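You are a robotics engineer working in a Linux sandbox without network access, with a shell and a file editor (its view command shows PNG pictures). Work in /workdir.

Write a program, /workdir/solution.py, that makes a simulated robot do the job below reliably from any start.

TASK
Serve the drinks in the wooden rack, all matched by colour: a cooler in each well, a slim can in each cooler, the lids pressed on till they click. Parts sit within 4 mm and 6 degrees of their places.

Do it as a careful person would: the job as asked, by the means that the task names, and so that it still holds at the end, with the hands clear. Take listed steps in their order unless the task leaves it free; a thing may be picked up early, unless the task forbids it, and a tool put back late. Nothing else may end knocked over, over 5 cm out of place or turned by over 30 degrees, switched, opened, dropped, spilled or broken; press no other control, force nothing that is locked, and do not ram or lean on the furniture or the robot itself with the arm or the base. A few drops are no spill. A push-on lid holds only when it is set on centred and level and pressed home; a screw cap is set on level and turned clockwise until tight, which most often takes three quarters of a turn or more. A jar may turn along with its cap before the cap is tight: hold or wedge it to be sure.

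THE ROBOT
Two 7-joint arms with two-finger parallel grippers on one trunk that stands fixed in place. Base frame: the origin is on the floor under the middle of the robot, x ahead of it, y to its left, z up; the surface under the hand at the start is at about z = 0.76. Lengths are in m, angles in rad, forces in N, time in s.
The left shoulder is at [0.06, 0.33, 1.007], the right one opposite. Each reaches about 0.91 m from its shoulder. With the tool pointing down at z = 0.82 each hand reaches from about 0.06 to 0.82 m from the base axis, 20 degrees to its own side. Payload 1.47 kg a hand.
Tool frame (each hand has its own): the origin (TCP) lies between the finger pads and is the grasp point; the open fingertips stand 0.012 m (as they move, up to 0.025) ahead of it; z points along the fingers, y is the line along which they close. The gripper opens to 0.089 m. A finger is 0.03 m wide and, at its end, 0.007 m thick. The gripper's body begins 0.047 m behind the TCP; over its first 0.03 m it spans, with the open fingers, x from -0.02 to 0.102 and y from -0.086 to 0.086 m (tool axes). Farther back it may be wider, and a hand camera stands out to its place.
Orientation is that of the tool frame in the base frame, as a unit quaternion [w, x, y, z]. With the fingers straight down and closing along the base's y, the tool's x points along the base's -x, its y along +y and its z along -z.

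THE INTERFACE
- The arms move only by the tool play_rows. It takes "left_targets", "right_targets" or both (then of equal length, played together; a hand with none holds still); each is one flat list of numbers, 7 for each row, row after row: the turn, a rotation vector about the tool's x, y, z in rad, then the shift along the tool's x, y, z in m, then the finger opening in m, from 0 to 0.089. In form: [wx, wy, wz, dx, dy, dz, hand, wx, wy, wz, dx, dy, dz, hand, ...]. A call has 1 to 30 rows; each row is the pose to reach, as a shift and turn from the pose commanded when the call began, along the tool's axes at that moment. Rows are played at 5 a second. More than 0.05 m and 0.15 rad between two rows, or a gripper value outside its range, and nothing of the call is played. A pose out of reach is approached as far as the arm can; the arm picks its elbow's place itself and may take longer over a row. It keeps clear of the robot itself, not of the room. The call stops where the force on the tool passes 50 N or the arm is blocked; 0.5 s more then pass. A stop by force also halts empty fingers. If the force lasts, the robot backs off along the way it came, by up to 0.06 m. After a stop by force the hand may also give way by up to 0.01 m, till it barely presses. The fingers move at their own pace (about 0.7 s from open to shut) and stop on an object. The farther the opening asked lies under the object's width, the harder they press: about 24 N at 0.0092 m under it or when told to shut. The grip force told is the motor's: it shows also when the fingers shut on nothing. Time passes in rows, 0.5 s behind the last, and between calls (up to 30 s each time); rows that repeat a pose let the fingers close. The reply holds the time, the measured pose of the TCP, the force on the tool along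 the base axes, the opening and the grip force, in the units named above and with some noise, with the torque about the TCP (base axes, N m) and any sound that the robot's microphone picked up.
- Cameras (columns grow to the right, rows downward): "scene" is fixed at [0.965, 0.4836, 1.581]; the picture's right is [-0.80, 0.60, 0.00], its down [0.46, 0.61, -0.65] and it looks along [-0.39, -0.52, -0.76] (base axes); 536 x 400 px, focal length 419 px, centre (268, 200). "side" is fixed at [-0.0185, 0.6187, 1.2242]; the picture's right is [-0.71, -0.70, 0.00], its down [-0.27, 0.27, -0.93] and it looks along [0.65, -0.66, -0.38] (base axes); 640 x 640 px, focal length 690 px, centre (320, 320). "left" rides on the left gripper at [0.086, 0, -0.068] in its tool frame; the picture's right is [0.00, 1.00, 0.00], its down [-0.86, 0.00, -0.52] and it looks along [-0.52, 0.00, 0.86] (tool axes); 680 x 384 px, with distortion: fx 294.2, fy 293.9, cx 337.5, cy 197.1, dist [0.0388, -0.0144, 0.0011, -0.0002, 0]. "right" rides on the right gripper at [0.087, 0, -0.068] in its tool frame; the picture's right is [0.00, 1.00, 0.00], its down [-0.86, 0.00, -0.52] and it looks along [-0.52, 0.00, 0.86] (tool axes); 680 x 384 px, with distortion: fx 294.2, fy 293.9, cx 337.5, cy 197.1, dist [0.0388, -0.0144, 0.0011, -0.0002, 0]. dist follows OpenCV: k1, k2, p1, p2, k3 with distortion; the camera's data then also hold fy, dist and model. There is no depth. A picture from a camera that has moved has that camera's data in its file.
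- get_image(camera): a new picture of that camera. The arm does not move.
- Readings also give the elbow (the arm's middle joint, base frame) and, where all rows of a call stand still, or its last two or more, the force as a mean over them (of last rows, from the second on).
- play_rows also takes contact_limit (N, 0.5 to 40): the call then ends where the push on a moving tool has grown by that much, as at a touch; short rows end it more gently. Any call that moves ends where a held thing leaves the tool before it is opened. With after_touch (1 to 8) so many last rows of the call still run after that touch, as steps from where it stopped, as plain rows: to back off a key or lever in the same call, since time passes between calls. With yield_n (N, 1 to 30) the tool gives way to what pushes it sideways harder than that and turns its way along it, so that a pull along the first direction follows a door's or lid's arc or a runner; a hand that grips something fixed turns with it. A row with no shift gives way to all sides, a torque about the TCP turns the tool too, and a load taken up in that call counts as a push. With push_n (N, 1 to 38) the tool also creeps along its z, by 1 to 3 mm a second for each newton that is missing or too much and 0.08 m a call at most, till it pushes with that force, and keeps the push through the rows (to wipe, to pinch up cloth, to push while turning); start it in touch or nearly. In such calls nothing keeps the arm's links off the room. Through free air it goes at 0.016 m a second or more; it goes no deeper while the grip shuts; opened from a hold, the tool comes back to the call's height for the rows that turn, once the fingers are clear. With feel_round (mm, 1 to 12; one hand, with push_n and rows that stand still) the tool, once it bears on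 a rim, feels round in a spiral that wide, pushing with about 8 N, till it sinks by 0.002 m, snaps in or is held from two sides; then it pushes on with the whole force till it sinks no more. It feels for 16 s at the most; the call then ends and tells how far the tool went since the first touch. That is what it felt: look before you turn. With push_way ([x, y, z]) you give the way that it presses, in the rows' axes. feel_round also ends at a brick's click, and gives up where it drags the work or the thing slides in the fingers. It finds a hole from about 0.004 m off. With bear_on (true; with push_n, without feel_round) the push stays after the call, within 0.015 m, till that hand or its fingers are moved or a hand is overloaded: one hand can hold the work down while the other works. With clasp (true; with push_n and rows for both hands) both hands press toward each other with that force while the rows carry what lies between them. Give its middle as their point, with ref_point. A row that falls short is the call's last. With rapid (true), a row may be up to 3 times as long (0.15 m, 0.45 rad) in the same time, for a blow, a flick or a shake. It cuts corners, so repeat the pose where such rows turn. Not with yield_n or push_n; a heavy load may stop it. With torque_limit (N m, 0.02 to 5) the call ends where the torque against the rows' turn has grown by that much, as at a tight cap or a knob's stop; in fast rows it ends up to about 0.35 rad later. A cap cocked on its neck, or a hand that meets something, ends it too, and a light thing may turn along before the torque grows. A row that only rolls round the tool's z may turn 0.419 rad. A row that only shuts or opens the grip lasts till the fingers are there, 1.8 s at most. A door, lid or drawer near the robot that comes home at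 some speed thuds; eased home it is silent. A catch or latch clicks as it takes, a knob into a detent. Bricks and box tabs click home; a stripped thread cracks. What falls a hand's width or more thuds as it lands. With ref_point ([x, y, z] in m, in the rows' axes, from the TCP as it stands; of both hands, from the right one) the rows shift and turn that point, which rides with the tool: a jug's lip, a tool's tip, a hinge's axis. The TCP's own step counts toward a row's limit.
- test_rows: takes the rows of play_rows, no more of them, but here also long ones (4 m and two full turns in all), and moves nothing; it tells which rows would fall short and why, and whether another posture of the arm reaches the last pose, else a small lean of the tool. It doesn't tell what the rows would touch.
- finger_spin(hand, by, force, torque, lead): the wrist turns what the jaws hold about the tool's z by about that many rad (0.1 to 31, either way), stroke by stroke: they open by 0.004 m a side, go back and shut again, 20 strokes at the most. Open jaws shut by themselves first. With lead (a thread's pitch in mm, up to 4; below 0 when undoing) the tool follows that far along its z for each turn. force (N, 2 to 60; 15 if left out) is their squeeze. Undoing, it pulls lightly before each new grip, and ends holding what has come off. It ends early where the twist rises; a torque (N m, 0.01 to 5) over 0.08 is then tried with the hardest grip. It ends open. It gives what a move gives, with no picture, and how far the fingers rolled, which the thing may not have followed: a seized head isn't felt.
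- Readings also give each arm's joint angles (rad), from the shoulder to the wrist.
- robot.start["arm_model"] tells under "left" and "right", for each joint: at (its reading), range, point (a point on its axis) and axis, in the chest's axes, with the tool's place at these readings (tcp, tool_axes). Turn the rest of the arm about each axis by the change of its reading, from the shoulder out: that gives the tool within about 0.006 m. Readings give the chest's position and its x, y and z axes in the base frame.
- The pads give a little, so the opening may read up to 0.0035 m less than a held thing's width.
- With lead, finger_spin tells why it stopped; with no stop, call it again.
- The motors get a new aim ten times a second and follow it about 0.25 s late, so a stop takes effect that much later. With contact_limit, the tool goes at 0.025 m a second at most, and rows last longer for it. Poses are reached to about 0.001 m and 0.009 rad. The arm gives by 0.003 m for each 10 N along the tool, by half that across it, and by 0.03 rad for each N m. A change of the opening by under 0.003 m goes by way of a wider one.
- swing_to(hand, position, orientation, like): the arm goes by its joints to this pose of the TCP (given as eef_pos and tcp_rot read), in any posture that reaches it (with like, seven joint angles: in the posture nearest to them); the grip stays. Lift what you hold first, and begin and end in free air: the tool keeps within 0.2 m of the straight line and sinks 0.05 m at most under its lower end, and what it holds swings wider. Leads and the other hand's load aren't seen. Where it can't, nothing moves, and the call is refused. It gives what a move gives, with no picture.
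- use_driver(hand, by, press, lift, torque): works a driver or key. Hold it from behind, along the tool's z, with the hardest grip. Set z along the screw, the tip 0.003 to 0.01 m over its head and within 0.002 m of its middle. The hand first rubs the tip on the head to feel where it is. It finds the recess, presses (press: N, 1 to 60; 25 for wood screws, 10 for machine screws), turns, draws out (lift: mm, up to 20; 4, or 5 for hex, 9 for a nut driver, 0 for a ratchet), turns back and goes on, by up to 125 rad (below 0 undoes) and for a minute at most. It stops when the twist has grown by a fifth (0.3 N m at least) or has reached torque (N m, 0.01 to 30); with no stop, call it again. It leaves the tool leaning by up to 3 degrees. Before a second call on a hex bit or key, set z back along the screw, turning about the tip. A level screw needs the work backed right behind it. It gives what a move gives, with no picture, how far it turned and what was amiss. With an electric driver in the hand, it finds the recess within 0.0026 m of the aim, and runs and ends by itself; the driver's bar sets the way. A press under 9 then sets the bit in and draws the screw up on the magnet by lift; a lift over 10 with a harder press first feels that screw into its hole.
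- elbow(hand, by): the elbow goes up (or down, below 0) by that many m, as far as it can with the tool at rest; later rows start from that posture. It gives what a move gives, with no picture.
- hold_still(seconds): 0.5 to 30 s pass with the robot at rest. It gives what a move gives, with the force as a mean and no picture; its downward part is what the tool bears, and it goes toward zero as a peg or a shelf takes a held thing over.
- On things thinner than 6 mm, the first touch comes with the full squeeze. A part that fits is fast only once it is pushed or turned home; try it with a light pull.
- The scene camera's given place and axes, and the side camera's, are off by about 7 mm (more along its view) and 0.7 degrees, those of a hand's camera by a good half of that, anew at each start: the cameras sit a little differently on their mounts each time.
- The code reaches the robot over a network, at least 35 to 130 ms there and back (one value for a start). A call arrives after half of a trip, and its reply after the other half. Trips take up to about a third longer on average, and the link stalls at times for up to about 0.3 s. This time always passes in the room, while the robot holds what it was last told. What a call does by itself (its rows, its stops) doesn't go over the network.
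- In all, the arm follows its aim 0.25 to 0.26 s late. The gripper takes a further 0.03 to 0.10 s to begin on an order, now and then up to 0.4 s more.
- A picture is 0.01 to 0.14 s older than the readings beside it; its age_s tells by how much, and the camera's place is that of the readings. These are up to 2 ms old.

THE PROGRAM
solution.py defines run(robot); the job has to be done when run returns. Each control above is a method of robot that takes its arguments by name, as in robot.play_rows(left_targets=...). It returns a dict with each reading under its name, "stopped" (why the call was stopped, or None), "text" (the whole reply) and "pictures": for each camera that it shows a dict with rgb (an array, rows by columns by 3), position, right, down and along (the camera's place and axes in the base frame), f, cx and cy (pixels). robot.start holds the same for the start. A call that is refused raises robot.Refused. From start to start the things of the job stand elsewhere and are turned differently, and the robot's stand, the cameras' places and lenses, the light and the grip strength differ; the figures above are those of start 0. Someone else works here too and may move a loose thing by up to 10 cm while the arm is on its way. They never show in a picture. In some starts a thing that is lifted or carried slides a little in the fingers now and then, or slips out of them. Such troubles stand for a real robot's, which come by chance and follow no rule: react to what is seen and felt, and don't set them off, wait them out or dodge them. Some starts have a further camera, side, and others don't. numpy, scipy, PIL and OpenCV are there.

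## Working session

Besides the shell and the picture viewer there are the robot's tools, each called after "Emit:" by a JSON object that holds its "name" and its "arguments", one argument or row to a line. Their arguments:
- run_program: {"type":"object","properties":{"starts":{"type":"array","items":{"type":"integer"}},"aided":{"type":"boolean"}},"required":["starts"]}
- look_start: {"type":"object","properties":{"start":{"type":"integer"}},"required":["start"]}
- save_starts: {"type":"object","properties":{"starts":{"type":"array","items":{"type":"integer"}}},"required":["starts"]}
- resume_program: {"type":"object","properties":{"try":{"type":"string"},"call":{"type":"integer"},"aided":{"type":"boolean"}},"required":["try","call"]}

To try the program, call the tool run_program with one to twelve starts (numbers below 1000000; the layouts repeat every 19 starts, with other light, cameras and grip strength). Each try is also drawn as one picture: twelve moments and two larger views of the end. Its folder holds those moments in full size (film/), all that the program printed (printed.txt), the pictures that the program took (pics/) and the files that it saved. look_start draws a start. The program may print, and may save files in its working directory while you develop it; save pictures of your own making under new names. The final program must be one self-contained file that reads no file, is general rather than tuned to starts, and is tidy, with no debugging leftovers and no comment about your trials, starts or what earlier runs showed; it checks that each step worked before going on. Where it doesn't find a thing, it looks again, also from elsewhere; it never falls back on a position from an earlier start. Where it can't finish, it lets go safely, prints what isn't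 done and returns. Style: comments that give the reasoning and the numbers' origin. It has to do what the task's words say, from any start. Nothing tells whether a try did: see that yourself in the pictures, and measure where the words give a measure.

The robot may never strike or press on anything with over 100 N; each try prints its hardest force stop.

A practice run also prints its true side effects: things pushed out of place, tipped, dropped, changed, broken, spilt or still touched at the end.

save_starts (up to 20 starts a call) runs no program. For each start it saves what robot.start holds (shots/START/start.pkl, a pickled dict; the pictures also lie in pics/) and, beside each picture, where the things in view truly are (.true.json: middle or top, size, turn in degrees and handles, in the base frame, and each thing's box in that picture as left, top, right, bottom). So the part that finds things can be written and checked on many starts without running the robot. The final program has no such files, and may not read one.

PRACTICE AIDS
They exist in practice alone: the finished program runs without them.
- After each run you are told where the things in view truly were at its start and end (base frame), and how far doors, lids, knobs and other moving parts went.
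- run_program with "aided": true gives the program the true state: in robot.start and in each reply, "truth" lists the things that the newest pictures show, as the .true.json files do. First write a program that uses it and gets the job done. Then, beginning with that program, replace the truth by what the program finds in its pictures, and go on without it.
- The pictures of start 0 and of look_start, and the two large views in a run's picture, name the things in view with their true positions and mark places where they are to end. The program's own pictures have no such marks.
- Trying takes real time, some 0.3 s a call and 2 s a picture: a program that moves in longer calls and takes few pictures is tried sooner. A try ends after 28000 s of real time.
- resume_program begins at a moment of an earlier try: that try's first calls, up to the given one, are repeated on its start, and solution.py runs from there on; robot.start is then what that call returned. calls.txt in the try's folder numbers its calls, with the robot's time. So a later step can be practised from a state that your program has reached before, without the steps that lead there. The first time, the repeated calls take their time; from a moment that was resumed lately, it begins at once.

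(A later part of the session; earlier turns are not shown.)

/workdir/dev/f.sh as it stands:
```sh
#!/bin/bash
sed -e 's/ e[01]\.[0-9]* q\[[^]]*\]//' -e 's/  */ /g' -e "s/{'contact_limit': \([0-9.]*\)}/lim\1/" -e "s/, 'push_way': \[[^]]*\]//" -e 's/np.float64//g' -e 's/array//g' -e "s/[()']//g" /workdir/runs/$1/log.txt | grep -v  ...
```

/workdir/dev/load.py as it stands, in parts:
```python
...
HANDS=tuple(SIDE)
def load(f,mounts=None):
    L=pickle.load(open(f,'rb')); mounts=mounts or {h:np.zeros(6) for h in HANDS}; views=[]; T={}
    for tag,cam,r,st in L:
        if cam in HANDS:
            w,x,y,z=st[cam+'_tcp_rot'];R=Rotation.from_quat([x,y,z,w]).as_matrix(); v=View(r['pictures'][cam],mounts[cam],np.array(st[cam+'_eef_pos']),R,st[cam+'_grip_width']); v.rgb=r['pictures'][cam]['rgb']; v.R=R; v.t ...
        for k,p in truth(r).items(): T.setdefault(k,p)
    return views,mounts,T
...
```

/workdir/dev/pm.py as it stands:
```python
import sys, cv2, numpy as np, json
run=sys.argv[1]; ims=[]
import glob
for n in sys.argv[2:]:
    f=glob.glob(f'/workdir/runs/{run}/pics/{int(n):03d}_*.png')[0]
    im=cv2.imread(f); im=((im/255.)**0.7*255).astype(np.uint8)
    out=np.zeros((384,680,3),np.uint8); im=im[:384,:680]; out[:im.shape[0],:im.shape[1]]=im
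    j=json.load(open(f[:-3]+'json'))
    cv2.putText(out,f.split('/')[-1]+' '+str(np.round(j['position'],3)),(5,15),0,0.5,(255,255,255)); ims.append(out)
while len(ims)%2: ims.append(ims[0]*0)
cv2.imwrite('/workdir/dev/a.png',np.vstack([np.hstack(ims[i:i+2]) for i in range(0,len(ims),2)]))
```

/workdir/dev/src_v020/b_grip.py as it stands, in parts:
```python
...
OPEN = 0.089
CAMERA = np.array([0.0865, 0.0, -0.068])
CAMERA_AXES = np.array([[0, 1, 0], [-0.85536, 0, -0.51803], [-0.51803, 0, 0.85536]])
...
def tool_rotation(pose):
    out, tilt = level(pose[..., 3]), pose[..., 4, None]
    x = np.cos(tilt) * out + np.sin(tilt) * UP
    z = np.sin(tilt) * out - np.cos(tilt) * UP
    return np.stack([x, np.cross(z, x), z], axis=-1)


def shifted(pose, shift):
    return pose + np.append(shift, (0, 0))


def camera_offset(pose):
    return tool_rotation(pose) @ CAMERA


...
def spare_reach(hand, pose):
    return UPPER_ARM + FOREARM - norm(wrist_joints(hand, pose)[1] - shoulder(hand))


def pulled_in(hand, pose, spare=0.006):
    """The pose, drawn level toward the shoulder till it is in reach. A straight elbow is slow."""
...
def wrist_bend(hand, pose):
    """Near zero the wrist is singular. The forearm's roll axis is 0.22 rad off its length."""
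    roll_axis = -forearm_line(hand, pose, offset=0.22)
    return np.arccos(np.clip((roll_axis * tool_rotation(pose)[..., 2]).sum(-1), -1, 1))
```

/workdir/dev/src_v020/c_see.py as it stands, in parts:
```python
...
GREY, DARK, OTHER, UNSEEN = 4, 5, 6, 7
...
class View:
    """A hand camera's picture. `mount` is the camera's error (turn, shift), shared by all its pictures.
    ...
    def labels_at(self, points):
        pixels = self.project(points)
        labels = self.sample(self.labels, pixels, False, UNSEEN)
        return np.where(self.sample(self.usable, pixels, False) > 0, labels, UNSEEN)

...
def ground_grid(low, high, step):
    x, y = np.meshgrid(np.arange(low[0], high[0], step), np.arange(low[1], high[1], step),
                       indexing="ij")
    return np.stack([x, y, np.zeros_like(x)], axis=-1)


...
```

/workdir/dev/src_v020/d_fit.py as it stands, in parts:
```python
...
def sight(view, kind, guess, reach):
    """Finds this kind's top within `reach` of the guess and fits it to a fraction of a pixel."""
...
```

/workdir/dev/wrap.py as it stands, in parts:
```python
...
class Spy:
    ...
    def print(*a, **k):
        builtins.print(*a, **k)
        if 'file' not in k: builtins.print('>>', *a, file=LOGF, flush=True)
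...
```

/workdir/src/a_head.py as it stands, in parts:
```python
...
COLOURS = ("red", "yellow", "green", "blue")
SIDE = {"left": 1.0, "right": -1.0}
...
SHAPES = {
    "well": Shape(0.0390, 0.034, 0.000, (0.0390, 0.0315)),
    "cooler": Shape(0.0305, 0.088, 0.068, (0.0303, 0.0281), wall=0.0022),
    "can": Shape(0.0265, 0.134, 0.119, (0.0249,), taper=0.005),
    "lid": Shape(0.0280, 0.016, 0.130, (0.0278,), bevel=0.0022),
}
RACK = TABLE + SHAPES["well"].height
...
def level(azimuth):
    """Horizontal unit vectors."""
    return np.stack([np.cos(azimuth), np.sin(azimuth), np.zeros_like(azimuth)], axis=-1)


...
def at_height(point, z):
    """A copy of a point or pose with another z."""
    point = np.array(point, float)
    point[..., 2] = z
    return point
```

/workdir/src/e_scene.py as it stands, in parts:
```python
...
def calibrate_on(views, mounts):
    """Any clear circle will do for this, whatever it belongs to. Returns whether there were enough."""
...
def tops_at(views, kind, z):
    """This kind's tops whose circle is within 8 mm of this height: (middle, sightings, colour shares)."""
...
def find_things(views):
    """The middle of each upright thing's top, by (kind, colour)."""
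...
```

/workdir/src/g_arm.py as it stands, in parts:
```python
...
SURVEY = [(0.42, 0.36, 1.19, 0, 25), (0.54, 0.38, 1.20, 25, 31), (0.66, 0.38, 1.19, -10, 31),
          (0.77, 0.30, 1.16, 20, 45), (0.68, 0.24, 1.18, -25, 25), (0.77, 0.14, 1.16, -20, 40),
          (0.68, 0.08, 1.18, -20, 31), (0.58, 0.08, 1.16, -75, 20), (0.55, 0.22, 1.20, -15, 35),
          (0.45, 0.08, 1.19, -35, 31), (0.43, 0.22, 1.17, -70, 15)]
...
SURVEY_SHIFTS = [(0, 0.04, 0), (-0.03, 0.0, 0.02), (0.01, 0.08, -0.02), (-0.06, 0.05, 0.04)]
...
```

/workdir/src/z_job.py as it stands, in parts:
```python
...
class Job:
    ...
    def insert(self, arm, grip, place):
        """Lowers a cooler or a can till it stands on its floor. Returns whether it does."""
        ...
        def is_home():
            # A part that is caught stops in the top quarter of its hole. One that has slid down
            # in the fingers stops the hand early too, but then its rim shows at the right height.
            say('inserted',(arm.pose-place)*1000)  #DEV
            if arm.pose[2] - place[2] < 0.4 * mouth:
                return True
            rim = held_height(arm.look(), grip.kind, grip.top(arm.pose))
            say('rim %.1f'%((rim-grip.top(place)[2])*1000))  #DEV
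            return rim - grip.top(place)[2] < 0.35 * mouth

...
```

Emit:
{"name": "resume_program", "arguments": {
  "try": "runs/031_start408",
  "call": 218,
  "aided": true
}}

```text
start 408: the program ran to its end; ended at 473 s after 3 calls; force stops 0; side effects: drinks blue lid is still touched; picture: runs/032_start408/film.png
truly, at the start (base frame, m): drinks rack middle [0.745, -0.18, 0.777], turned -90.0 degrees; red can cooler middle [0.563, 0.155, 0.809], turned -90.0 degrees; slim red can middle [0.655, -0.025, 0.832], turned -110.0 degrees; yellow can cooler middle [0.747, 0.065, 0.809], turned -90.0 degrees; slim yellow can middle [0.563, 0.065, 0.832], turned -96.0 degrees; green can cooler middle [0.646, 0.153, 0.809], turned 70.0 degrees; slim green can middle [0.563, -0.025, 0.832], turned -82.0 degrees; blue can cooler middle [0.747, -0.025, 0.809], turned -90.0 degrees; slim blue can middle [0.655, 0.065, 0.832], turned -68.0 degrees; red can lid middle [0.747, 0.155, 0.773], turned -90.0 degrees; yellow can lid middle [0.747, 0.245, 0.773], turned -90.0 degrees; green can lid middle [0.534, 0.329, 0.768], turned 62.0 degrees; blue can lid middle [0.655, 0.245, 0.773], turned -90.0 degrees; salt shaker middle [0.59, -0.26, 0.804], turned -90.0 degrees; serving tray middle [0.655, 0.11, 0.764], turned -90.0 degrees; tumbler middle [0.61, -0.4, 0.806], turned -90.0 degrees
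truly, at the end (base frame, m): drinks rack middle [0.745, -0.18, 0.777], turned -90.0 degrees; red can cooler middle [0.697, -0.132, 0.818], turned -80.0 degrees; slim red can middle [0.698, -0.132, 0.846], turned -90.0 degrees; yellow can cooler middle [0.698, -0.229, 0.818], turned -126.0 degrees; slim yellow can middle [0.698, -0.228, 0.846], turned -123.0 degrees; green can cooler middle [0.794, -0.133, 0.818], turned 23.0 degrees; slim green can middle [0.794, -0.132, 0.846], turned -136.0 degrees; blue can cooler middle [0.794, -0.228, 0.818], turned -119.0 degrees; slim blue can middle [0.794, -0.228, 0.846], turned -109.0 degrees; red can lid middle [0.747, 0.155, 0.773], turned -90.0 degrees; yellow can lid middle [0.747, 0.245, 0.773], turned -90.0 degrees; green can lid middle [0.794, -0.132, 0.916], turned 36.0 degrees; blue can lid middle [0.795, -0.227, 0.945], turned -119.0 degrees; salt shaker middle [0.59, -0.26, 0.804], turned -90.0 degrees; popcorn scoop middle [0.78, -0.42, 0.781], turned -82.0 degrees; coaster middle [0.955, -0.34, 0.763], turned -90.0 degrees
truly, parts that move: selector second input button slides from 0 (shut) to 3 (open) mm: -0 at the start, -0 to -0 on the way, -0 at the end; selector third input button slides from 0 (shut) to 3 (open) mm: -0 at the start, -0 to -0 on the way, -0 at the end; selector sixth input button slides from 0 (shut) to 3 (open) mm: -0 at the start, -0 to -0 on the way, -0 at the end; selector fifth input button slides from 0 (shut) to 3 (open) mm: -0 at the start, -0 to -0 on the way, -0 at the end; orange can ring pull turns from 0 (shut) to 100 (open) degrees: -0 at the start, -0 to -0 on the way, -0 at the end; sound switch slides from 0 (shut) to 7 (open) mm: 0 at the start, 0 to 0 on the way,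 0 at the end; repeat switch slides from 0 (shut) to 7 (open) mm: 0 at the start, 0 to 0 on the way, 0 at the end; key lock switch slides from 0 (shut) to 7 (open) mm: 0 at the start, 0 to 0 on the way, 0 at the end
time_s: 472.6
left_eef_pos: [0.3593, 0.3799, 1.14]
left_tcp_rot: [0.0, 0.989, 0.001, 0.149]
left_force: [0.1, 0.2, 0.0]
left_mean force: [0.02, -0.18, 0.18]
left_moment: [0.03, -0.02, 0.03]
left_grip_width: 0.0889
left_finger_force: 0.0
left_joint angles: [-0.234, -0.806, 0.012, 2.29, 0.077, 1.367, -0.227]
left_elbow: [-0.1117, 0.2883, 1.2484]
right_eef_pos: [0.7932, -0.2273, 0.9659]
right_tcp_rot: [-0.035, 0.957, 0.128, 0.258]
right_force: [0.0, 1.4, -1.7]
right_mean force: [0.02, -0.39, -0.01]
right_moment: [0.0, 0.03, 0.01]
right_grip_width: 0.056
right_finger_force: 21.1
right_joint angles: [0.056, 0.604, 0.093, 1.412, 0.038, 0.607, -0.175]
right_elbow: [0.267, -0.3137, 1.217]
chest position: [0.0, 0.0, 1.0072]
chest axes: [[1.0, 0.0, 0.0], [0.0, 1.0, 0.0], [0.0, 0.0, 1.0]]
{'name': 'blue can cooler', 'centre': [0.794, -0.228, 0.818], 'size': [0.061, 0.061, 0.088], 'yaw': -119.0, 'tilt': 0, 'foot_top_z': [0.774, 0.862]}
{'name': 'slim blue can', 'centre': [0.794, -0.228, 0.846], 'size': [0.053, 0.053, 0.134], 'yaw': -109.0, 'tilt': 0, 'foot_top_z': [0.779, 0.913]}
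{'name': 'blue can lid', 'centre': [0.795, -0.227, 0.945], 'size': [0.056, 0.056, 0.016], 'yaw': -119.0, 'tilt': 0, 'foot_top_z': [0.937, 0.953]}
```

Emit:
{"name": "resume_program", "arguments": {
  "try": "runs/031_start408",
  "call": 221,
  "aided": true
}}

```text
start 408: the program ran to its end; ended at 479 s after 3 calls; force stops 0; side effects: drinks blue lid is still touched; picture: runs/033_start408/film.png
truly, at the start (base frame, m): drinks rack middle [0.745, -0.18, 0.777], turned -90.0 degrees; red can cooler middle [0.563, 0.155, 0.809], turned -90.0 degrees; slim red can middle [0.655, -0.025, 0.832], turned -110.0 degrees; yellow can cooler middle [0.747, 0.065, 0.809], turned -90.0 degrees; slim yellow can middle [0.563, 0.065, 0.832], turned -96.0 degrees; green can cooler middle [0.646, 0.153, 0.809], turned 70.0 degrees; slim green can middle [0.563, -0.025, 0.832], turned -82.0 degrees; blue can cooler middle [0.747, -0.025, 0.809], turned -90.0 degrees; slim blue can middle [0.655, 0.065, 0.832], turned -68.0 degrees; red can lid middle [0.747, 0.155, 0.773], turned -90.0 degrees; yellow can lid middle [0.747, 0.245, 0.773], turned -90.0 degrees; green can lid middle [0.534, 0.329, 0.768], turned 62.0 degrees; blue can lid middle [0.655, 0.245, 0.773], turned -90.0 degrees; salt shaker middle [0.59, -0.26, 0.804], turned -90.0 degrees; serving tray middle [0.655, 0.11, 0.764], turned -90.0 degrees; tumbler middle [0.61, -0.4, 0.806], turned -90.0 degrees
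truly, at the end (base frame, m): drinks rack middle [0.745, -0.18, 0.777], turned -90.0 degrees; red can cooler middle [0.698, -0.132, 0.818], turned -80.0 degrees; slim red can middle [0.698, -0.132, 0.846], turned -90.0 degrees; yellow can cooler middle [0.698, -0.229, 0.818], turned -126.0 degrees; slim yellow can middle [0.698, -0.228, 0.846], turned -123.0 degrees; green can cooler middle [0.794, -0.133, 0.818], turned 23.0 degrees; slim green can middle [0.794, -0.132, 0.846], turned -136.0 degrees; blue can cooler middle [0.794, -0.229, 0.818], turned -119.0 degrees; slim blue can middle [0.795, -0.228, 0.846], turned -109.0 degrees; red can lid middle [0.747, 0.155, 0.773], turned -90.0 degrees; yellow can lid middle [0.747, 0.245, 0.773], turned -90.0 degrees; green can lid middle [0.794, -0.132, 0.916], turned 36.0 degrees; blue can lid middle [0.8, -0.227, 0.918], turned -119.0 degrees; popcorn scoop middle [0.78, -0.42, 0.781], turned -82.0 degrees; salt shaker middle [0.59, -0.26, 0.804], turned -90.0 degrees; coaster middle [0.955, -0.34, 0.763], turned -90.0 degrees
time_s: 478.8
left_eef_pos: [0.3588, 0.38, 1.1401]
left_tcp_rot: [0.0, 0.989, 0.001, 0.149]
left_force: [0.1, 0.2, 0.0]
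left_mean force: [0.02, -0.18, 0.18]
left_moment: [0.03, -0.02, 0.03]
left_grip_width: 0.0889
left_finger_force: 0.0
left_joint angles: [-0.234, -0.806, 0.012, 2.29, 0.077, 1.367, -0.227]
left_elbow: [-0.1117, 0.2883, 1.2484]
right_eef_pos: [0.7985, -0.2278, 0.9387]
right_tcp_rot: [-0.034, 0.955, 0.129, 0.265]
right_force: [-2.8, 1.4, 13.0]
right_mean force: [-2.83, -0.12, 14.69]
right_moment: [-0.01, 0.08, -0.01]
right_grip_width: 0.056
right_finger_force: 21.1
right_joint angles: [0.054, 0.644, 0.094, 1.435, 0.038, 0.529, -0.183]
right_elbow: [0.275, -0.3137, 1.208]
chest position: [-0.0004, 0.0001, 1.0072]
chest axes: [[1.0, 0.0, 0.0005], [0.0, 1.0, -0.0001], [-0.0005, 0.0001, 1.0]]
{'name': 'blue can cooler', 'centre': [0.794, -0.229, 0.818], 'size': [0.061, 0.061, 0.088], 'yaw': -119.0, 'tilt': 1, 'foot_top_z': [0.774, 0.862]}
{'name': 'slim blue can', 'centre': [0.795, -0.228, 0.846], 'size': [0.053, 0.053, 0.134], 'yaw': -109.0, 'tilt': 1, 'foot_top_z': [0.779, 0.913]}
{'name': 'blue can lid', 'centre': [0.8, -0.227, 0.918], 'size': [0.056, 0.056, 0.016], 'yaw': -119.0, 'tilt': 8, 'foot_top_z': [0.905, 0.932]}
```

Emit:
{"name": "resume_program", "arguments": {
  "try": "runs/031_start408",
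  "call": 220,
  "aided": true
}}

```text
start 408: the program ran to its end; ended at 478 s after 3 calls; force stops 0; side effects: drinks blue lid is still touched; picture: runs/034_start408/film.png
truly, at the start (base frame, m): drinks rack middle [0.745, -0.18, 0.777], turned -90.0 degrees; red can cooler middle [0.563, 0.155, 0.809], turned -90.0 degrees; slim red can middle [0.655, -0.025, 0.832], turned -110.0 degrees; yellow can cooler middle [0.747, 0.065, 0.809], turned -90.0 degrees; slim yellow can middle [0.563, 0.065, 0.832], turned -96.0 degrees; green can cooler middle [0.646, 0.153, 0.809], turned 70.0 degrees; slim green can middle [0.563, -0.025, 0.832], turned -82.0 degrees; blue can cooler middle [0.747, -0.025, 0.809], turned -90.0 degrees; slim blue can middle [0.655, 0.065, 0.832], turned -68.0 degrees; red can lid middle [0.747, 0.155, 0.773], turned -90.0 degrees; yellow can lid middle [0.747, 0.245, 0.773], turned -90.0 degrees; green can lid middle [0.534, 0.329, 0.768], turned 62.0 degrees; blue can lid middle [0.655, 0.245, 0.773], turned -90.0 degrees; salt shaker middle [0.59, -0.26, 0.804], turned -90.0 degrees; serving tray middle [0.655, 0.11, 0.764], turned -90.0 degrees; tumbler middle [0.61, -0.4, 0.806], turned -90.0 degrees
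truly, at the end (base frame, m): drinks rack middle [0.745, -0.18, 0.777], turned -90.0 degrees; red can cooler middle [0.697, -0.132, 0.818], turned -80.0 degrees; slim red can middle [0.698, -0.132, 0.846], turned -90.0 degrees; yellow can cooler middle [0.698, -0.229, 0.818], turned -126.0 degrees; slim yellow can middle [0.698, -0.228, 0.846], turned -123.0 degrees; green can cooler middle [0.794, -0.133, 0.818], turned 23.0 degrees; slim green can middle [0.794, -0.132, 0.846], turned -136.0 degrees; blue can cooler middle [0.794, -0.229, 0.818], turned -119.0 degrees; slim blue can middle [0.794, -0.229, 0.846], turned -109.0 degrees; red can lid middle [0.747, 0.155, 0.773], turned -90.0 degrees; yellow can lid middle [0.747, 0.245, 0.773], turned -90.0 degrees; green can lid middle [0.794, -0.132, 0.916], turned 36.0 degrees; blue can lid middle [0.798, -0.228, 0.919], turned -119.0 degrees; popcorn scoop middle [0.78, -0.42, 0.781], turned -82.0 degrees; salt shaker middle [0.59, -0.26, 0.804], turned -90.0 degrees; coaster middle [0.955, -0.34, 0.763], turned -90.0 degrees
time_s: 477.6
left_eef_pos: [0.3592, 0.3799, 1.14]
left_tcp_rot: [0.0, 0.989, 0.001, 0.149]
left_force: [0.3, -0.1, -0.9]
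left_mean force: [-0.21, -0.07, -0.21]
left_moment: [0.0, 0.01, 0.0]
left_grip_width: 0.0889
left_finger_force: 0.0
left_joint angles: [-0.234, -0.806, 0.012, 2.29, 0.077, 1.367, -0.227]
left_elbow: [-0.1064, 0.2874, 1.248]
right_eef_pos: [0.7968, -0.2286, 0.9395]
right_tcp_rot: [-0.036, 0.956, 0.129, 0.26]
right_force: [-0.3, 1.5, 2.4]
right_mean force: [0.17, 1.1, 1.93]
right_moment: [0.04, -0.06, 0.0]
right_grip_width: 0.0563
right_finger_force: 20.8
right_joint angles: [0.051, 0.641, 0.096, 1.433, 0.042, 0.545, -0.185]
right_elbow: [0.278, -0.3132, 1.2118]
chest position: [-0.0001, 0.0, 1.0072]
chest axes: [[1.0, 0.0, 0.0001], [0.0, 1.0, 0.0], [-0.0001, 0.0, 1.0]]
{'name': 'blue can cooler', 'centre': [0.794, -0.229, 0.818], 'size': [0.061, 0.061, 0.088], 'yaw': -119.0, 'tilt': 0, 'foot_top_z': [0.774, 0.862]}
{'name': 'slim blue can', 'centre': [0.794, -0.229, 0.846], 'size': [0.053, 0.053, 0.134], 'yaw': -109.0, 'tilt': 0, 'foot_top_z': [0.779, 0.913]}
{'name': 'blue can lid', 'centre': [0.798, -0.228, 0.919], 'size': [0.056, 0.056, 0.016], 'yaw': -119.0, 'tilt': 8, 'foot_top_z': [0.905, 0.932]}
```

```bash
cd /workdir; for r in $(ls -d runs/01[2-5]_* runs/017* runs/018* runs/019* 2>/dev/null); do [ -f $r/log.txt ] && bash dev/f.sh $(basename $r) | grep -E -B1 -A0 "push_n: 20" | grep -E "lid rel" | cut -c1-200; done | head -60
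```

```text
266 R 3 t567 [ 799.1 -136.3 938.1] az37 t24.1 F [-3.6 0.4 13.7] g56.1/28 {push_n: 20} [heard: snap] [green can rel [ -2.1 0.7 -25.1] tilt 2] [green lid rel [ 0.1 0.3 -13.1] tilt 2]
200 R 3 t422 [795.4 -81.4 938.3] az18 t24.1 F [-2.9 0.1 12.2] g55.1/24 {push_n: 20} [heard: snap] [green can rel [ -1.5 -0.1 -25.3] tilt 1] [green lid rel [ -0.3 0.5 -14.3] tilt 1]
254 L 3 t535 [ 681.3 -232.3 938.8] az-42 t38.5 F [-1.8 1. 10.7] g55.5/28 {push_n: 20} [heard: snap] [yellow can rel [ 7.4 0.3 -25.8] tilt 1] [yellow lid rel [ 8.1 -0.4 -14.8] tilt 2]
1 R 3 t422 [795.2 -81.5 938.5] az18 t24.1 F [-1.8 0.3 12.2] g55.3/24 {push_n: 20} [heard: snap] [green can rel [ -1.3 -0.1 -25.5] tilt 1] [green lid rel [ -0. 0.5 -14.5] tilt 1]
272 R 3 t587 [ 791.4 -176.6 939.1] az12 t16.7 F [-0.4 -1. 11.7] g55.0/28 {push_n: 20} [blue can rel [ -1.7 -1.1 -26.1] tilt 0] [blue lid rel [ 0.7 0.5 -13.1] tilt 5]
```

Emit:
{"name": "resume_program", "arguments": {
  "try": "runs/031_start408",
  "call": 219,
  "aided": true
}}

```text
start 408: the program ran to its end; ended at 474 s after 3 calls; force stops 0; side effects: drinks blue lid is still touched; picture: runs/035_start408/film.png
truly, at the start (base frame, m): drinks rack middle [0.745, -0.18, 0.777], turned -90.0 degrees; red can cooler middle [0.563, 0.155, 0.809], turned -90.0 degrees; slim red can middle [0.655, -0.025, 0.832], turned -110.0 degrees; yellow can cooler middle [0.747, 0.065, 0.809], turned -90.0 degrees; slim yellow can middle [0.563, 0.065, 0.832], turned -96.0 degrees; green can cooler middle [0.646, 0.153, 0.809], turned 70.0 degrees; slim green can middle [0.563, -0.025, 0.832], turned -82.0 degrees; blue can cooler middle [0.747, -0.025, 0.809], turned -90.0 degrees; slim blue can middle [0.655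, 0.065, 0.832], turned -68.0 degrees; red can lid middle [0.747, 0.155, 0.773], turned -90.0 degrees; yellow can lid middle [0.747, 0.245, 0.773], turned -90.0 degrees; green can lid middle [0.534, 0.329, 0.768], turned 62.0 degrees; blue can lid middle [0.655, 0.245, 0.773], turned -90.0 degrees; salt shaker middle [0.59, -0.26, 0.804], turned -90.0 degrees; serving tray middle [0.655, 0.11, 0.764], turned -90.0 degrees; tumbler middle [0.61, -0.4, 0.806], turned -90.0 degrees
truly, at the end (base frame, m): drinks rack middle [0.745, -0.18, 0.777], turned -90.0 degrees; red can cooler middle [0.697, -0.132, 0.818], turned -80.0 degrees; slim red can middle [0.698, -0.132, 0.846], turned -90.0 degrees; yellow can cooler middle [0.698, -0.229, 0.818], turned -126.0 degrees; slim yellow can middle [0.698, -0.228, 0.846], turned -123.0 degrees; green can cooler middle [0.794, -0.133, 0.818], turned 23.0 degrees; slim green can middle [0.794, -0.132, 0.846], turned -136.0 degrees; blue can cooler middle [0.794, -0.228, 0.818], turned -119.0 degrees; slim blue can middle [0.794, -0.228, 0.846], turned -109.0 degrees; red can lid middle [0.747, 0.155, 0.773], turned -90.0 degrees; yellow can lid middle [0.747, 0.245, 0.773], turned -90.0 degrees; green can lid middle [0.794, -0.132, 0.916], turned 36.0 degrees; blue can lid middle [0.797, -0.227, 0.932], turned -119.0 degrees; salt shaker middle [0.59, -0.26, 0.804], turned -90.0 degrees; popcorn scoop middle [0.78, -0.42, 0.781], turned -82.0 degrees; coaster middle [0.955, -0.34, 0.763], turned -90.0 degrees
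time_s: 473.8
left_eef_pos: [0.3593, 0.3799, 1.14]
left_tcp_rot: [0.0, 0.989, 0.001, 0.149]
left_force: [0.3, -0.1, -0.9]
left_mean force: [-0.21, -0.07, -0.21]
left_moment: [0.0, 0.01, 0.0]
left_grip_width: 0.0889
left_finger_force: 0.0
left_joint angles: [-0.234, -0.806, 0.012, 2.29, 0.077, 1.367, -0.227]
left_elbow: [-0.1064, 0.2874, 1.248]
right_eef_pos: [0.7952, -0.2276, 0.9532]
right_tcp_rot: [-0.035, 0.957, 0.128, 0.257]
right_force: [-0.6, 0.6, 0.5]
right_mean force: [-0.17, 0.22, -0.14]
right_moment: [0.0, 0.06, -0.06]
right_grip_width: 0.0563
right_finger_force: 20.9
right_joint angles: [0.056, 0.623, 0.093, 1.417, 0.038, 0.583, -0.178]
right_elbow: [0.2734, -0.315, 1.2137]
chest position: [0.0, 0.0, 1.0072]
chest axes: [[1.0, 0.0, 0.0], [0.0, 1.0, 0.0], [0.0, 0.0, 1.0]]
{'name': 'blue can cooler', 'centre': [0.794, -0.228, 0.818], 'size': [0.061, 0.061, 0.088], 'yaw': -119.0, 'tilt': 0, 'foot_top_z': [0.774, 0.862]}
{'name': 'slim blue can', 'centre': [0.794, -0.228, 0.846], 'size': [0.053, 0.053, 0.134], 'yaw': -109.0, 'tilt': 0, 'foot_top_z': [0.779, 0.913]}
{'name': 'blue can lid', 'centre': [0.797, -0.227, 0.932], 'size': [0.056, 0.056, 0.016], 'yaw': -119.0, 'tilt': 0, 'foot_top_z': [0.924, 0.94]}
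```

```bash
cd /workdir; for r in $(ls -d runs/01[2-5]_* 2>/dev/null); do [ -f $r/log.txt ] && grep -E -A8 "^measure \('can'" $r/log.txt | grep -E "^inserted" | sed 's/inserted//' | tr -d '\n'; done | fold -w 250 | head -40
```

```text
 [-0.3  0.   0.2 -4.4  3.2] [-0.3  0.   0.2 -4.4  3.2] [ 0.9  0.4  1.1 -1.6  8.9] [ 0.9  0.4  1.1 -1.6  8.9] [-0.1  0.4  0.3  2.1  7.8] [-0.1  0.4  0.3  2.1  7.8] [0.4 0.8 0.2 3.2 7.3] [0.4 0.8 0.2 3.2 7.3] [ 1.2  0.4  2.6 -1.4  2.7] [ 2.2  1.3  0.2 
-4.6 17.6] [ 0.5 -0.2  0.2  5.4  1.2] [ 0.5 -0.2  0.2  5.4  1.2] [-0.3 -0.6  0.3  5.5 13.3] [-0.3 -0.6  0.3  5.5 13.3] [ 0.3  0.3  0.3 -0.3  6.5] [ 0.3  0.3  0.3 -0.3  6.5] [-0.3  0.6  4.5 -1.   2.7] [ 1.1  1.1  0.7 -2.4 19.4] [ 2.  -0.4 -0.1 -2.2 13
.2] [ 2.  -0.4 -0.1 -2.2 13.2] [ 0.4 -0.6  0.5 -0.1 13. ] [ 0.4 -0.6  0.5 -0.1 13. ] [0.3 0.9 0.2 2.4 6.5] [0.3 0.9 0.2 2.4 6.5] [1.4 1.  1.2 0.2 9.4] [1.4 1.  1.2 0.2 9.4] [ 0.7 -0.9  0.5 -0.2  6.7] [ 0.7 -0.9  0.5 -0.2  6.7] [ 0.5 -1.5 -0.2  0.9  8
.7] [ 0.5 -1.5 -0.2  0.9  8.7] [-0.2  0.1  0.3  2.3  1.3] [-0.2  0.1  0.3  2.3  1.3] [-0.2 -0.2  0.5  5.4  7.6] [-0.2 -0.2  0.5  5.4  7.6] [ 0.7 -0.3  0.7  4.3 13.4] [ 0.7 -0.3  0.7  4.3 13.4] [ 1.5 -0.6  1.3  2.6  5.5] [ 1.5 -0.6  1.3  2.6  5.5] [ 0
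.1  0.3 -0.1  0.4  2.3] [ 0.1  0.3 -0.1  0.4  2.3] [ 0.3  0.2 -0.8  1.   4.2] [ 0.3  0.2 -0.8  1.   4.2] [ 0.5 -0.4 -0.   1.7  8.7] [ 0.5 -0.4 -0.   1.7  8.7] [ 0.6 -1.1  0.2  4.5  4. ] [ 0.6 -1.1  0.2  4.5  4. ] [ 0.1  0.4 -0.   2.6  2.7] [ 0.1  0.4
 -0.   2.6  2.7] [ 0.4 -0.2  0.8 -0.5  6.2] [ 0.4 -0.2  0.8 -0.5  6.2] [ 1.   0.7  4.  -1.5 10. ] [ 1.   0.7  4.  -1.5 10. ] [ 0.  -0.4  0.3  2.6  3.2] [ 0.  -0.4  0.3  2.6  3.2] [ 0.5 -2.   2.7  4.6  8.6] [ 1.2 -2.3  0.3 -1.7 23.1] [ 0.4  0.4 -0.1  
2.9  3.9] [ 0.4  0.4 -0.1  2.9  3.9] [0.8 0.  0.1 6.5 7. ] [0.8 0.  0.1 6.5 7. ] [ 0.9 -0.2  0.2  0.2  2.6] [ 0.9 -0.2  0.2  0.2  2.6] [ 0.4  0.2 -0.1  4.8  3.2] [ 0.4  0.2 -0.1  4.8  3.2] [ 1.2 -1.1  1.8 -0.5  9.2] [ 1.2 -1.1  1.8 -0.5  9.2] [ 0.8 -
0.3  5.4  0.1  3.6] [ 0.8 -0.3  5.4  0.1  3.6] [ 0.5 -0.6  0.2 -2.8  3.5] [ 0.5 -0.6  0.2 -2.8  3.5] [ 0.9 -0.4  0.1  4.4  3.7] [ 0.9 -0.4  0.1  4.4  3.7]
```

```bash
cd /workdir; cat dev/load.py; ls runs/031_start404/pics/*.png | sed 's/.*\///; s/.png//' | tr '\n' ' '; cat runs/031_start404/pics/005_left.json
```

```text
import pickle, glob, sys, time, numpy as np
np.set_printoptions(precision=2, suppress=True, linewidth=200)
exec(''.join(open(f).read() for f in sorted(glob.glob('/workdir/src/[a-y]_*.py'))),globals())
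HANDS=tuple(SIDE)
def load(f,mounts=None):
    L=pickle.load(open(f,'rb')); mounts=mounts or {h:np.zeros(6) for h in HANDS}; views=[]; T={}
    for tag,cam,r,st in L:
        if cam in HANDS:
            w,x,y,z=st[cam+'_tcp_rot'];R=Rotation.from_quat([x,y,z,w]).as_matrix(); v=View(r['pictures'][cam],mounts[cam],np.array(st[cam+'_eef_pos']),R,st[cam+'_grip_width']); v.rgb=r['pictures'][cam]['rgb']; v.R=R; v.tcp=np.array(st[cam+'_eef_pos']); v.full=r.get('truth'); v.tag=tag; v.hand=cam; v.truth=truth(r); v.st=st; views.append(v)
        for k,p in truth(r).items(): T.setdefault(k,p)
    return views,mounts,T
def truth(r):
    T={}
    for t in r.get('truth',[]):
        if 'foot_top_z' not in t: continue
        n=t['name'].split();p=np.r_[t['centre'][:2],t['foot_top_z'][1]]
        if n[0]=='slim': T['can',n[1]]=p
        elif n[-1] in('cooler','lid'): T[n[-1],n[0]]=p
        elif n[-1]=='rack':
            Rz=turn([0,0,np.radians(t['yaw']+90)])
            for c,o in dict(red=(-1,1),green=(1,1),blue=(1,-1),yellow=(-1,-1)).items(): T['well',c]=p+Rz@np.r_[o,0]*0.048
    return T
000_left 000_right 000_scene 000_side 005_left 007_left 010_left 012_left 015_left 017_left 019_left 022_left 024_left 027_left 029_left 033_right 035_right 038_right 040_right 043_right 045_right 047_right 050_right 052_right 055_right 057_right 060_right 064_right 066_right 070_right 079_right 081_right 085_right 087_right 091_right 100_right 103_right 106_right 108_right 112_right 120_right 123_right 126_right 128_right 132_right 140_right 142_right 145_right 148_right 151_right 159_right 161_right 165_right 167_right 170_right 178_right 180_right 183_right 186_right 194_left 196_left 199_left 201_left 203_left 205_left 207_left 209_left 211_left 214_left 216_left 219_right 221_right 223_right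 225_right 227_right 230_right 232_right 234_right 236_right 238_right 240_right 243_right 246_right 248_right 251_right 259_right 261_right 264_right 266_right 269_right 277_right 279_right 282_right 285_right 289_right 296_right 298_right 302_right 304_right 308_right 315_right 319_left 322_left 324_left 327_left 334_left 337_left 340_left 346_left 348_left 350_left 353_left 355_left 357_left 359_left 361_left 363_left 365_left 367_left 370_right 372_right 374_right 377_right 379_right 381_right 383_right 385_right 387_right 389_right 391_right 395_left 397_left 399_left 401_left 403_left 405_left 407_left 409_left 411_left 413_left 415_left 418_right 420_right 423_right 425_right 427_right 429_right 431_right 433_right 435_right 437_right 439_right 442_right 445_right 447_right 451_right 458_right 460_right 462_right 464_right 466_right {"position": [0.4198, 0.3991, 1.1924], "right": [0.001, -1.0, -0.0049], "down": [-0.9946, -0.0014, 0.1034], "along": [-0.1034, 0.0047, -0.9946], "f": 294.2, "cx": 337.5, "cy": 197.1, "fy": 293.9, "dist": [0.0388, -0.0144, 0.0011, -0.0002, 0], "model": "radial", "age_s": 0.03}
```

```bash
cd /workdir; cat >> dev/load.py <<'E'
import json, os
def load_pics(run, lo, hi, mounts=None, opening=0.089):
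    mounts=mounts or {h:np.zeros(6) for h in HANDS}; views=[]
    for f in sorted(glob.glob(f'/workdir/runs/{run}/pics/*.png')):
        n,cam=os.path.basename(f)[:-4].split('_')
        if lo<=int(n)<=hi and cam in HANDS:
            j=json.load(open(f[:-3]+'json')); j['rgb']=cv2.imread(f)[...,::-1].copy()
            A=np.array([j['right'],j['down'],j['along']]); R=Rotation.from_matrix(A.T@CAMERA_AXES).as_matrix()
            v=View(j,mounts[cam],np.array(j['position'])-R@CAMERA,R,opening); v.rgb=j['rgb']; v.tag=n; v.hand=cam; views.append(v)
    return views,mounts
E
cat > dev/t30.py <<'E'
import sys; sys.path.insert(0,'/workdir/dev')
from load import *
import load
load.say=lambda *a:print(*a)
run='031_start404'
V,M=load_pics(run,1,55); print(len(V),calibrate_on(V,list(M.values())),[m*1000 for m in M.values()])
for lo,hi in ((194,238),(346,389),(395,439)):
    V,_=load_pics(run,lo,hi,M); T=find_things(V); print(len(V),len(T),[k for k in itertools.product(SHAPES,COLOURS) if k not in T])
    for k in T:
        if k[1]=='green': print('  ',k,T[k]*1000)
    for kind in ('lid','can'):
        for top,n,sh in tops_at(V,kind,RACK+SHAPES[kind].seated-SHAPES[kind].bevel): print('     ',kind,top*1000,n,sh)
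E
python3 dev/t30.py
```

```text
21 True [array([-1.52,  2.45,  9.86, -0.51,  0.29,  7.14]), array([ 3.06, -1.1 , -1.09, -2.96, -0.06,  4.85])]
21 16 []
   ('can', 'green') [ 805.19 -142.1   912.77]
   ('lid', 'green') [546.29 255.53 781.07]
   ('cooler', 'green') [ 805.19 -142.1   862.  ]
   ('well', 'green') [ 805.19 -142.1   794.  ]
      can [ 805.19 -142.1   912.77] 5 [0.   0.03 0.84 0.  ]
      can [ 802.64 -238.61  912.29] 3 [0.   0.   0.   0.65]
      can [ 681.9  -234.04  913.  ] 1 [0.   0.75 0.   0.  ]
      can [ 696.61 -173.81  913.  ] 1 [0.58 0.17 0.   0.  ]
21 12 [('well', 'green'), ('cooler', 'green'), ('can', 'green'), ('lid', 'green')]
      lid [ 708.2  -141.3   924.09] 3 [1. 0. 0. 0.]
      lid [ 802.   -238.08  925.14] 2 [0. 0. 0. 1.]
      lid [ 804.87 -142.78  924.  ] 1 [0. 0. 1. 0.]
      can [ 705.88 -236.64  912.97] 5 [0.   0.93 0.   0.  ]
22 16 []
   ('lid', 'green') [ 804.85 -142.45  924.14]
   ('can', 'green') [ 804.85 -142.45  913.  ]
   ('cooler', 'green') [ 804.85 -142.45  862.  ]
   ('well', 'green') [ 804.85 -142.45  794.  ]
      lid [ 708.36 -141.29  924.4 ] 5 [1. 0. 0. 0.]
      lid [ 804.85 -142.45  924.14] 4 [0. 0. 1. 0.]
      lid [ 802.33 -238.48  924.13] 3 [0. 0. 0. 1.]
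      can [ 706.32 -236.88  912.53] 6 [0.01 0.9  0.   0.  ]
      can [849.6  181.02 913.  ] 1 [0. 0. 0. 0.]
```

```bash
cd /workdir; cat > dev/t31.py <<'E'
import sys; sys.path.insert(0,'/workdir/dev')
from load import *
run='031_start404'
V,M=load_pics(run,1,55); calibrate_on(V,list(M.values()))
V,_=load_pics(run,346,391,M); print(len(V))
ims=[]
for p in ([.805,-.1425,.9218],[.802,-.238,.9218]):
  p=np.array(p)
  for v in V:
    ring=p+0.028*level(np.linspace(0,6.28,40)); seen=np.mean(v.labels_at(ring[None])!=UNSEEN)
    if seen>0.1:
        s=sight(v,'lid',p,0.005); print(v.tag,v.hand,v.position,'seen %.2f'%seen,s and ('sup %.2f scale %.3f'%(s.support,s.scale),(s.centre-p)*1000))
  print()
E
python3 dev/t31.py; python3 dev/pm.py 031_start404 374 377 379 381 383 385
```

```text
22
372 right [ 0.55 -0.3   1.17] seen 0.47 ('sup 0.48 scale 1.009', array([-0.55,  0.49,  0.  ]))
374 right [ 0.67 -0.3   1.17] seen 0.50 ('sup 0.50 scale 1.013', array([0.01, 0.29, 0.  ]))
377 right [ 0.78 -0.22  1.14] seen 0.60 ('sup 0.48 scale 1.009', array([-0.56,  0.29,  0.  ]))
379 right [ 0.69 -0.16  1.16] seen 0.57 ('sup 0.53 scale 1.011', array([0.29, 0.22, 0.  ]))
381 right [ 0.78 -0.06  1.14] seen 0.72 ('sup 0.47 scale 0.998', array([-0.31, -1.81,  0.  ]))
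383 right [0.69 0.   1.16] seen 1.00 ('sup 0.92 scale 1.014', array([-0.14, -0.28,  0.  ]))
385 right [0.59 0.   1.14] seen 0.57 ('sup 0.56 scale 1.009', array([0.74, 0.42, 0.  ]))

374 right [ 0.67 -0.3   1.17] seen 0.75 ('sup 0.70 scale 1.013', array([ 0.71, -0.22,  0.  ]))
377 right [ 0.78 -0.22  1.14] seen 1.00 ('sup 0.79 scale 0.995', array([-0.15, -0.71,  0.  ]))
379 right [ 0.69 -0.16  1.16] seen 1.00 ('sup 0.97 scale 1.008', array([ 0.67, -0.3 ,  0.  ]))
381 right [ 0.78 -0.06  1.14] seen 0.75 ('sup 0.68 scale 1.008', array([ 0.94, -0.25,  0.  ]))
383 right [0.69 0.   1.16] seen 0.53 ('sup 0.45 scale 1.008', array([ 0.4 , -0.67,  0.  ]))
385 right [0.59 0.   1.14] seen 0.40 ('sup 0.40 scale 1.011', array([ 1.31, -0.21,  0.  ]))
387 right [ 0.56 -0.14  1.18] seen 0.28 None
```

View /workdir/dev/a.png

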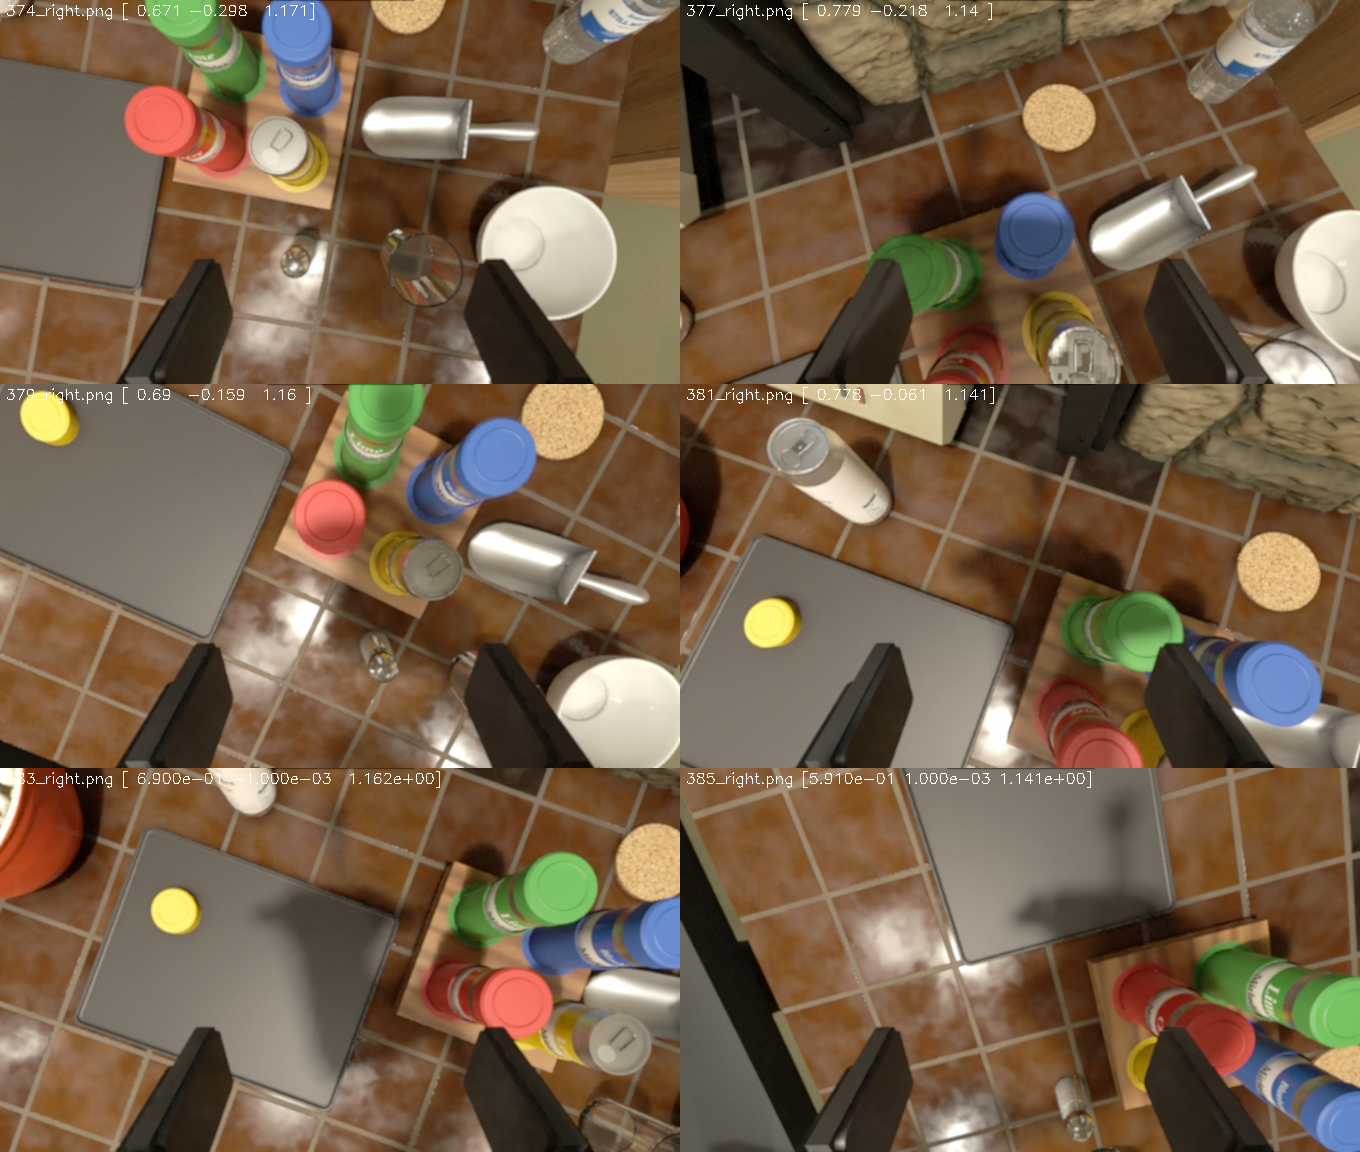

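```bash
cd /workdir; cat > dev/t32.py <<'E'
import sys; sys.path.insert(0,'/workdir/dev')
from load import *
pic=dict(rgb=np.zeros((384,680,3),np.uint8),f=294.2,fy=293.9,cx=337.5,cy=197.1,dist=[0.0388,-0.0144,0.0011,-0.0002,0])
V0=View(pic,np.zeros(6),np.zeros(3),np.eye(3),OPEN)
def seen(hand,spec,shift,pts):
    x,y,z,az,t=spec; s=SIDE[hand]
    pose=np.array([x,s*y,z,*np.radians([s*az,t])]); pose=pulled_in(hand,shifted(pose,np.array(shift)-camera_offset(pose)))
    R=tool_rotation(pose); ring=pts[:,None]+0.030*level(np.linspace(0,2*np.pi,16,endpoint=False))
    return (V0.labels_at((ring-pose[:3])@R)!=UNSEEN).mean(axis=1)>0.8
def grid(xs,ys,z): return at_height(ground_grid((xs[0],ys[0]),(xs[1]+1e-6,ys[1]+1e-6),0.01),z).reshape(-1,3)
REG={'rack lids':grid((0.67,0.82),(-0.30,0.05),0.922),'cans':grid((0.48,0.75),(-0.2,0.30),0.897),'coolers':grid((0.48,0.92),(-0.15,0.40),0.85),'lids':grid((0.48,0.85),(0.05,0.48),0.779),'spots':grid((0.40,0.52),(-0.1,0.1),0.89)}
def cover(S):
    return {k:np.array([sum(seen(h,s,sh,p).astype(int) for h in SIDE for s in S) for sh in SURVEY_SHIFTS]) for k,p in REG.items()}
def show(S):
    for k,c in cover(S).items(): print('%-10s'%k,'min',c.min(1),'share<3',(c<3).mean(1),'share<2',(c<2).mean(1),'mean',c.mean(1))
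if __name__=='__main__':
    show(SURVEY)
    base=cover(SURVEY); res=[]
    for spec in itertools.product((0.62,0.68,0.73),(0.04,0.12,0.2,0.28),(1.18,1.22),(-30,0,25),(40,50,58)):
        x,y,z,az,t=spec; pose=np.array([x,y,z,*np.radians([az,t])]); pose=shifted(pose,-camera_offset(pose))
        if spare_reach('left',pose)<0.01 or wrist_bend('left',pose)<0.3: continue
        add=cover([spec]); res.append((sum((2.0**-(base[k]+add[k])).mean() for k in REG),spec))
    print(sum((2.0**-base[k]).mean() for k in REG)); res.sort(); print(res[:8]); show(SURVEY+[res[0][1]])
E
python3 dev/t32.py
```

```text
rack lids  min [2 2 1 2] share<3 [0.06 0.07 0.09 0.04] share<2 [0.   0.   0.02 0.  ] mean [4.84 4.88 4.19 5.14]
cans       min [2 2 2 3] share<3 [0.   0.   0.01 0.  ] share<2 [0. 0. 0. 0.] mean [6.9  7.74 6.01 8.46]
coolers    min [2 2 2 2] share<3 [0.   0.01 0.02 0.02] share<2 [0. 0. 0. 0.] mean [7.34 7.59 6.73 8.08]
lids       min [5 4 5 5] share<3 [0. 0. 0. 0.] share<2 [0. 0. 0. 0.] mean [ 9.6   9.53  9.51 10.68]
spots      min [3 5 3 6] share<3 [0. 0. 0. 0.] share<2 [0. 0. 0. 0.] mean [5.99 7.61 4.92 9.05]
0.12339294935004538
[(np.float64(0.05361724097991505), (0.62, 0.2, 1.22, -30, 58)), (np.float64(0.05444127540683467), (0.62, 0.28, 1.22, -30, 58)), (np.float64(0.055556899099107715), (0.62, 0.04, 1.22, 0, 50)), (np.float64(0.05562399837094682), (0.62, 0.04, 1.22, 0, 40)), (np.float64(0.056538033641856236), (0.62, 0.2, 1.18, -30, 58)), (np.float64(0.05688738650469659), (0.68, 0.04, 1.22, 0, 40)), (np.float64(0.05706640828449714), (0.62, 0.2, 1.22, -30, 50)), (np.float64(0.057508148229771225), (0.62, 0.04, 1.22, 0, 58))]
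rack lids  min [4 4 3 4] share<3 [0. 0. 0. 0.] share<2 [0. 0. 0. 0.] mean [6.63 6.78 5.82 6.98]
cans       min [3 4 2 5] share<3 [0. 0. 0. 0.] share<2 [0. 0. 0. 0.] mean [ 8.12  9.13  7.11 10.08]
coolers    min [4 4 4 4] share<3 [0. 0. 0. 0.] share<2 [0. 0. 0. 0.] mean [8.79 9.1  8.18 9.77]
lids       min [5 4 5 6] share<3 [0. 0. 0. 0.] share<2 [0. 0. 0. 0.] mean [10.84 10.86 10.72 12.17]
spots      min [3 5 3 6] share<3 [0. 0. 0. 0.] share<2 [0. 0. 0. 0.] mean [6.18 7.99 4.99 9.49]
```

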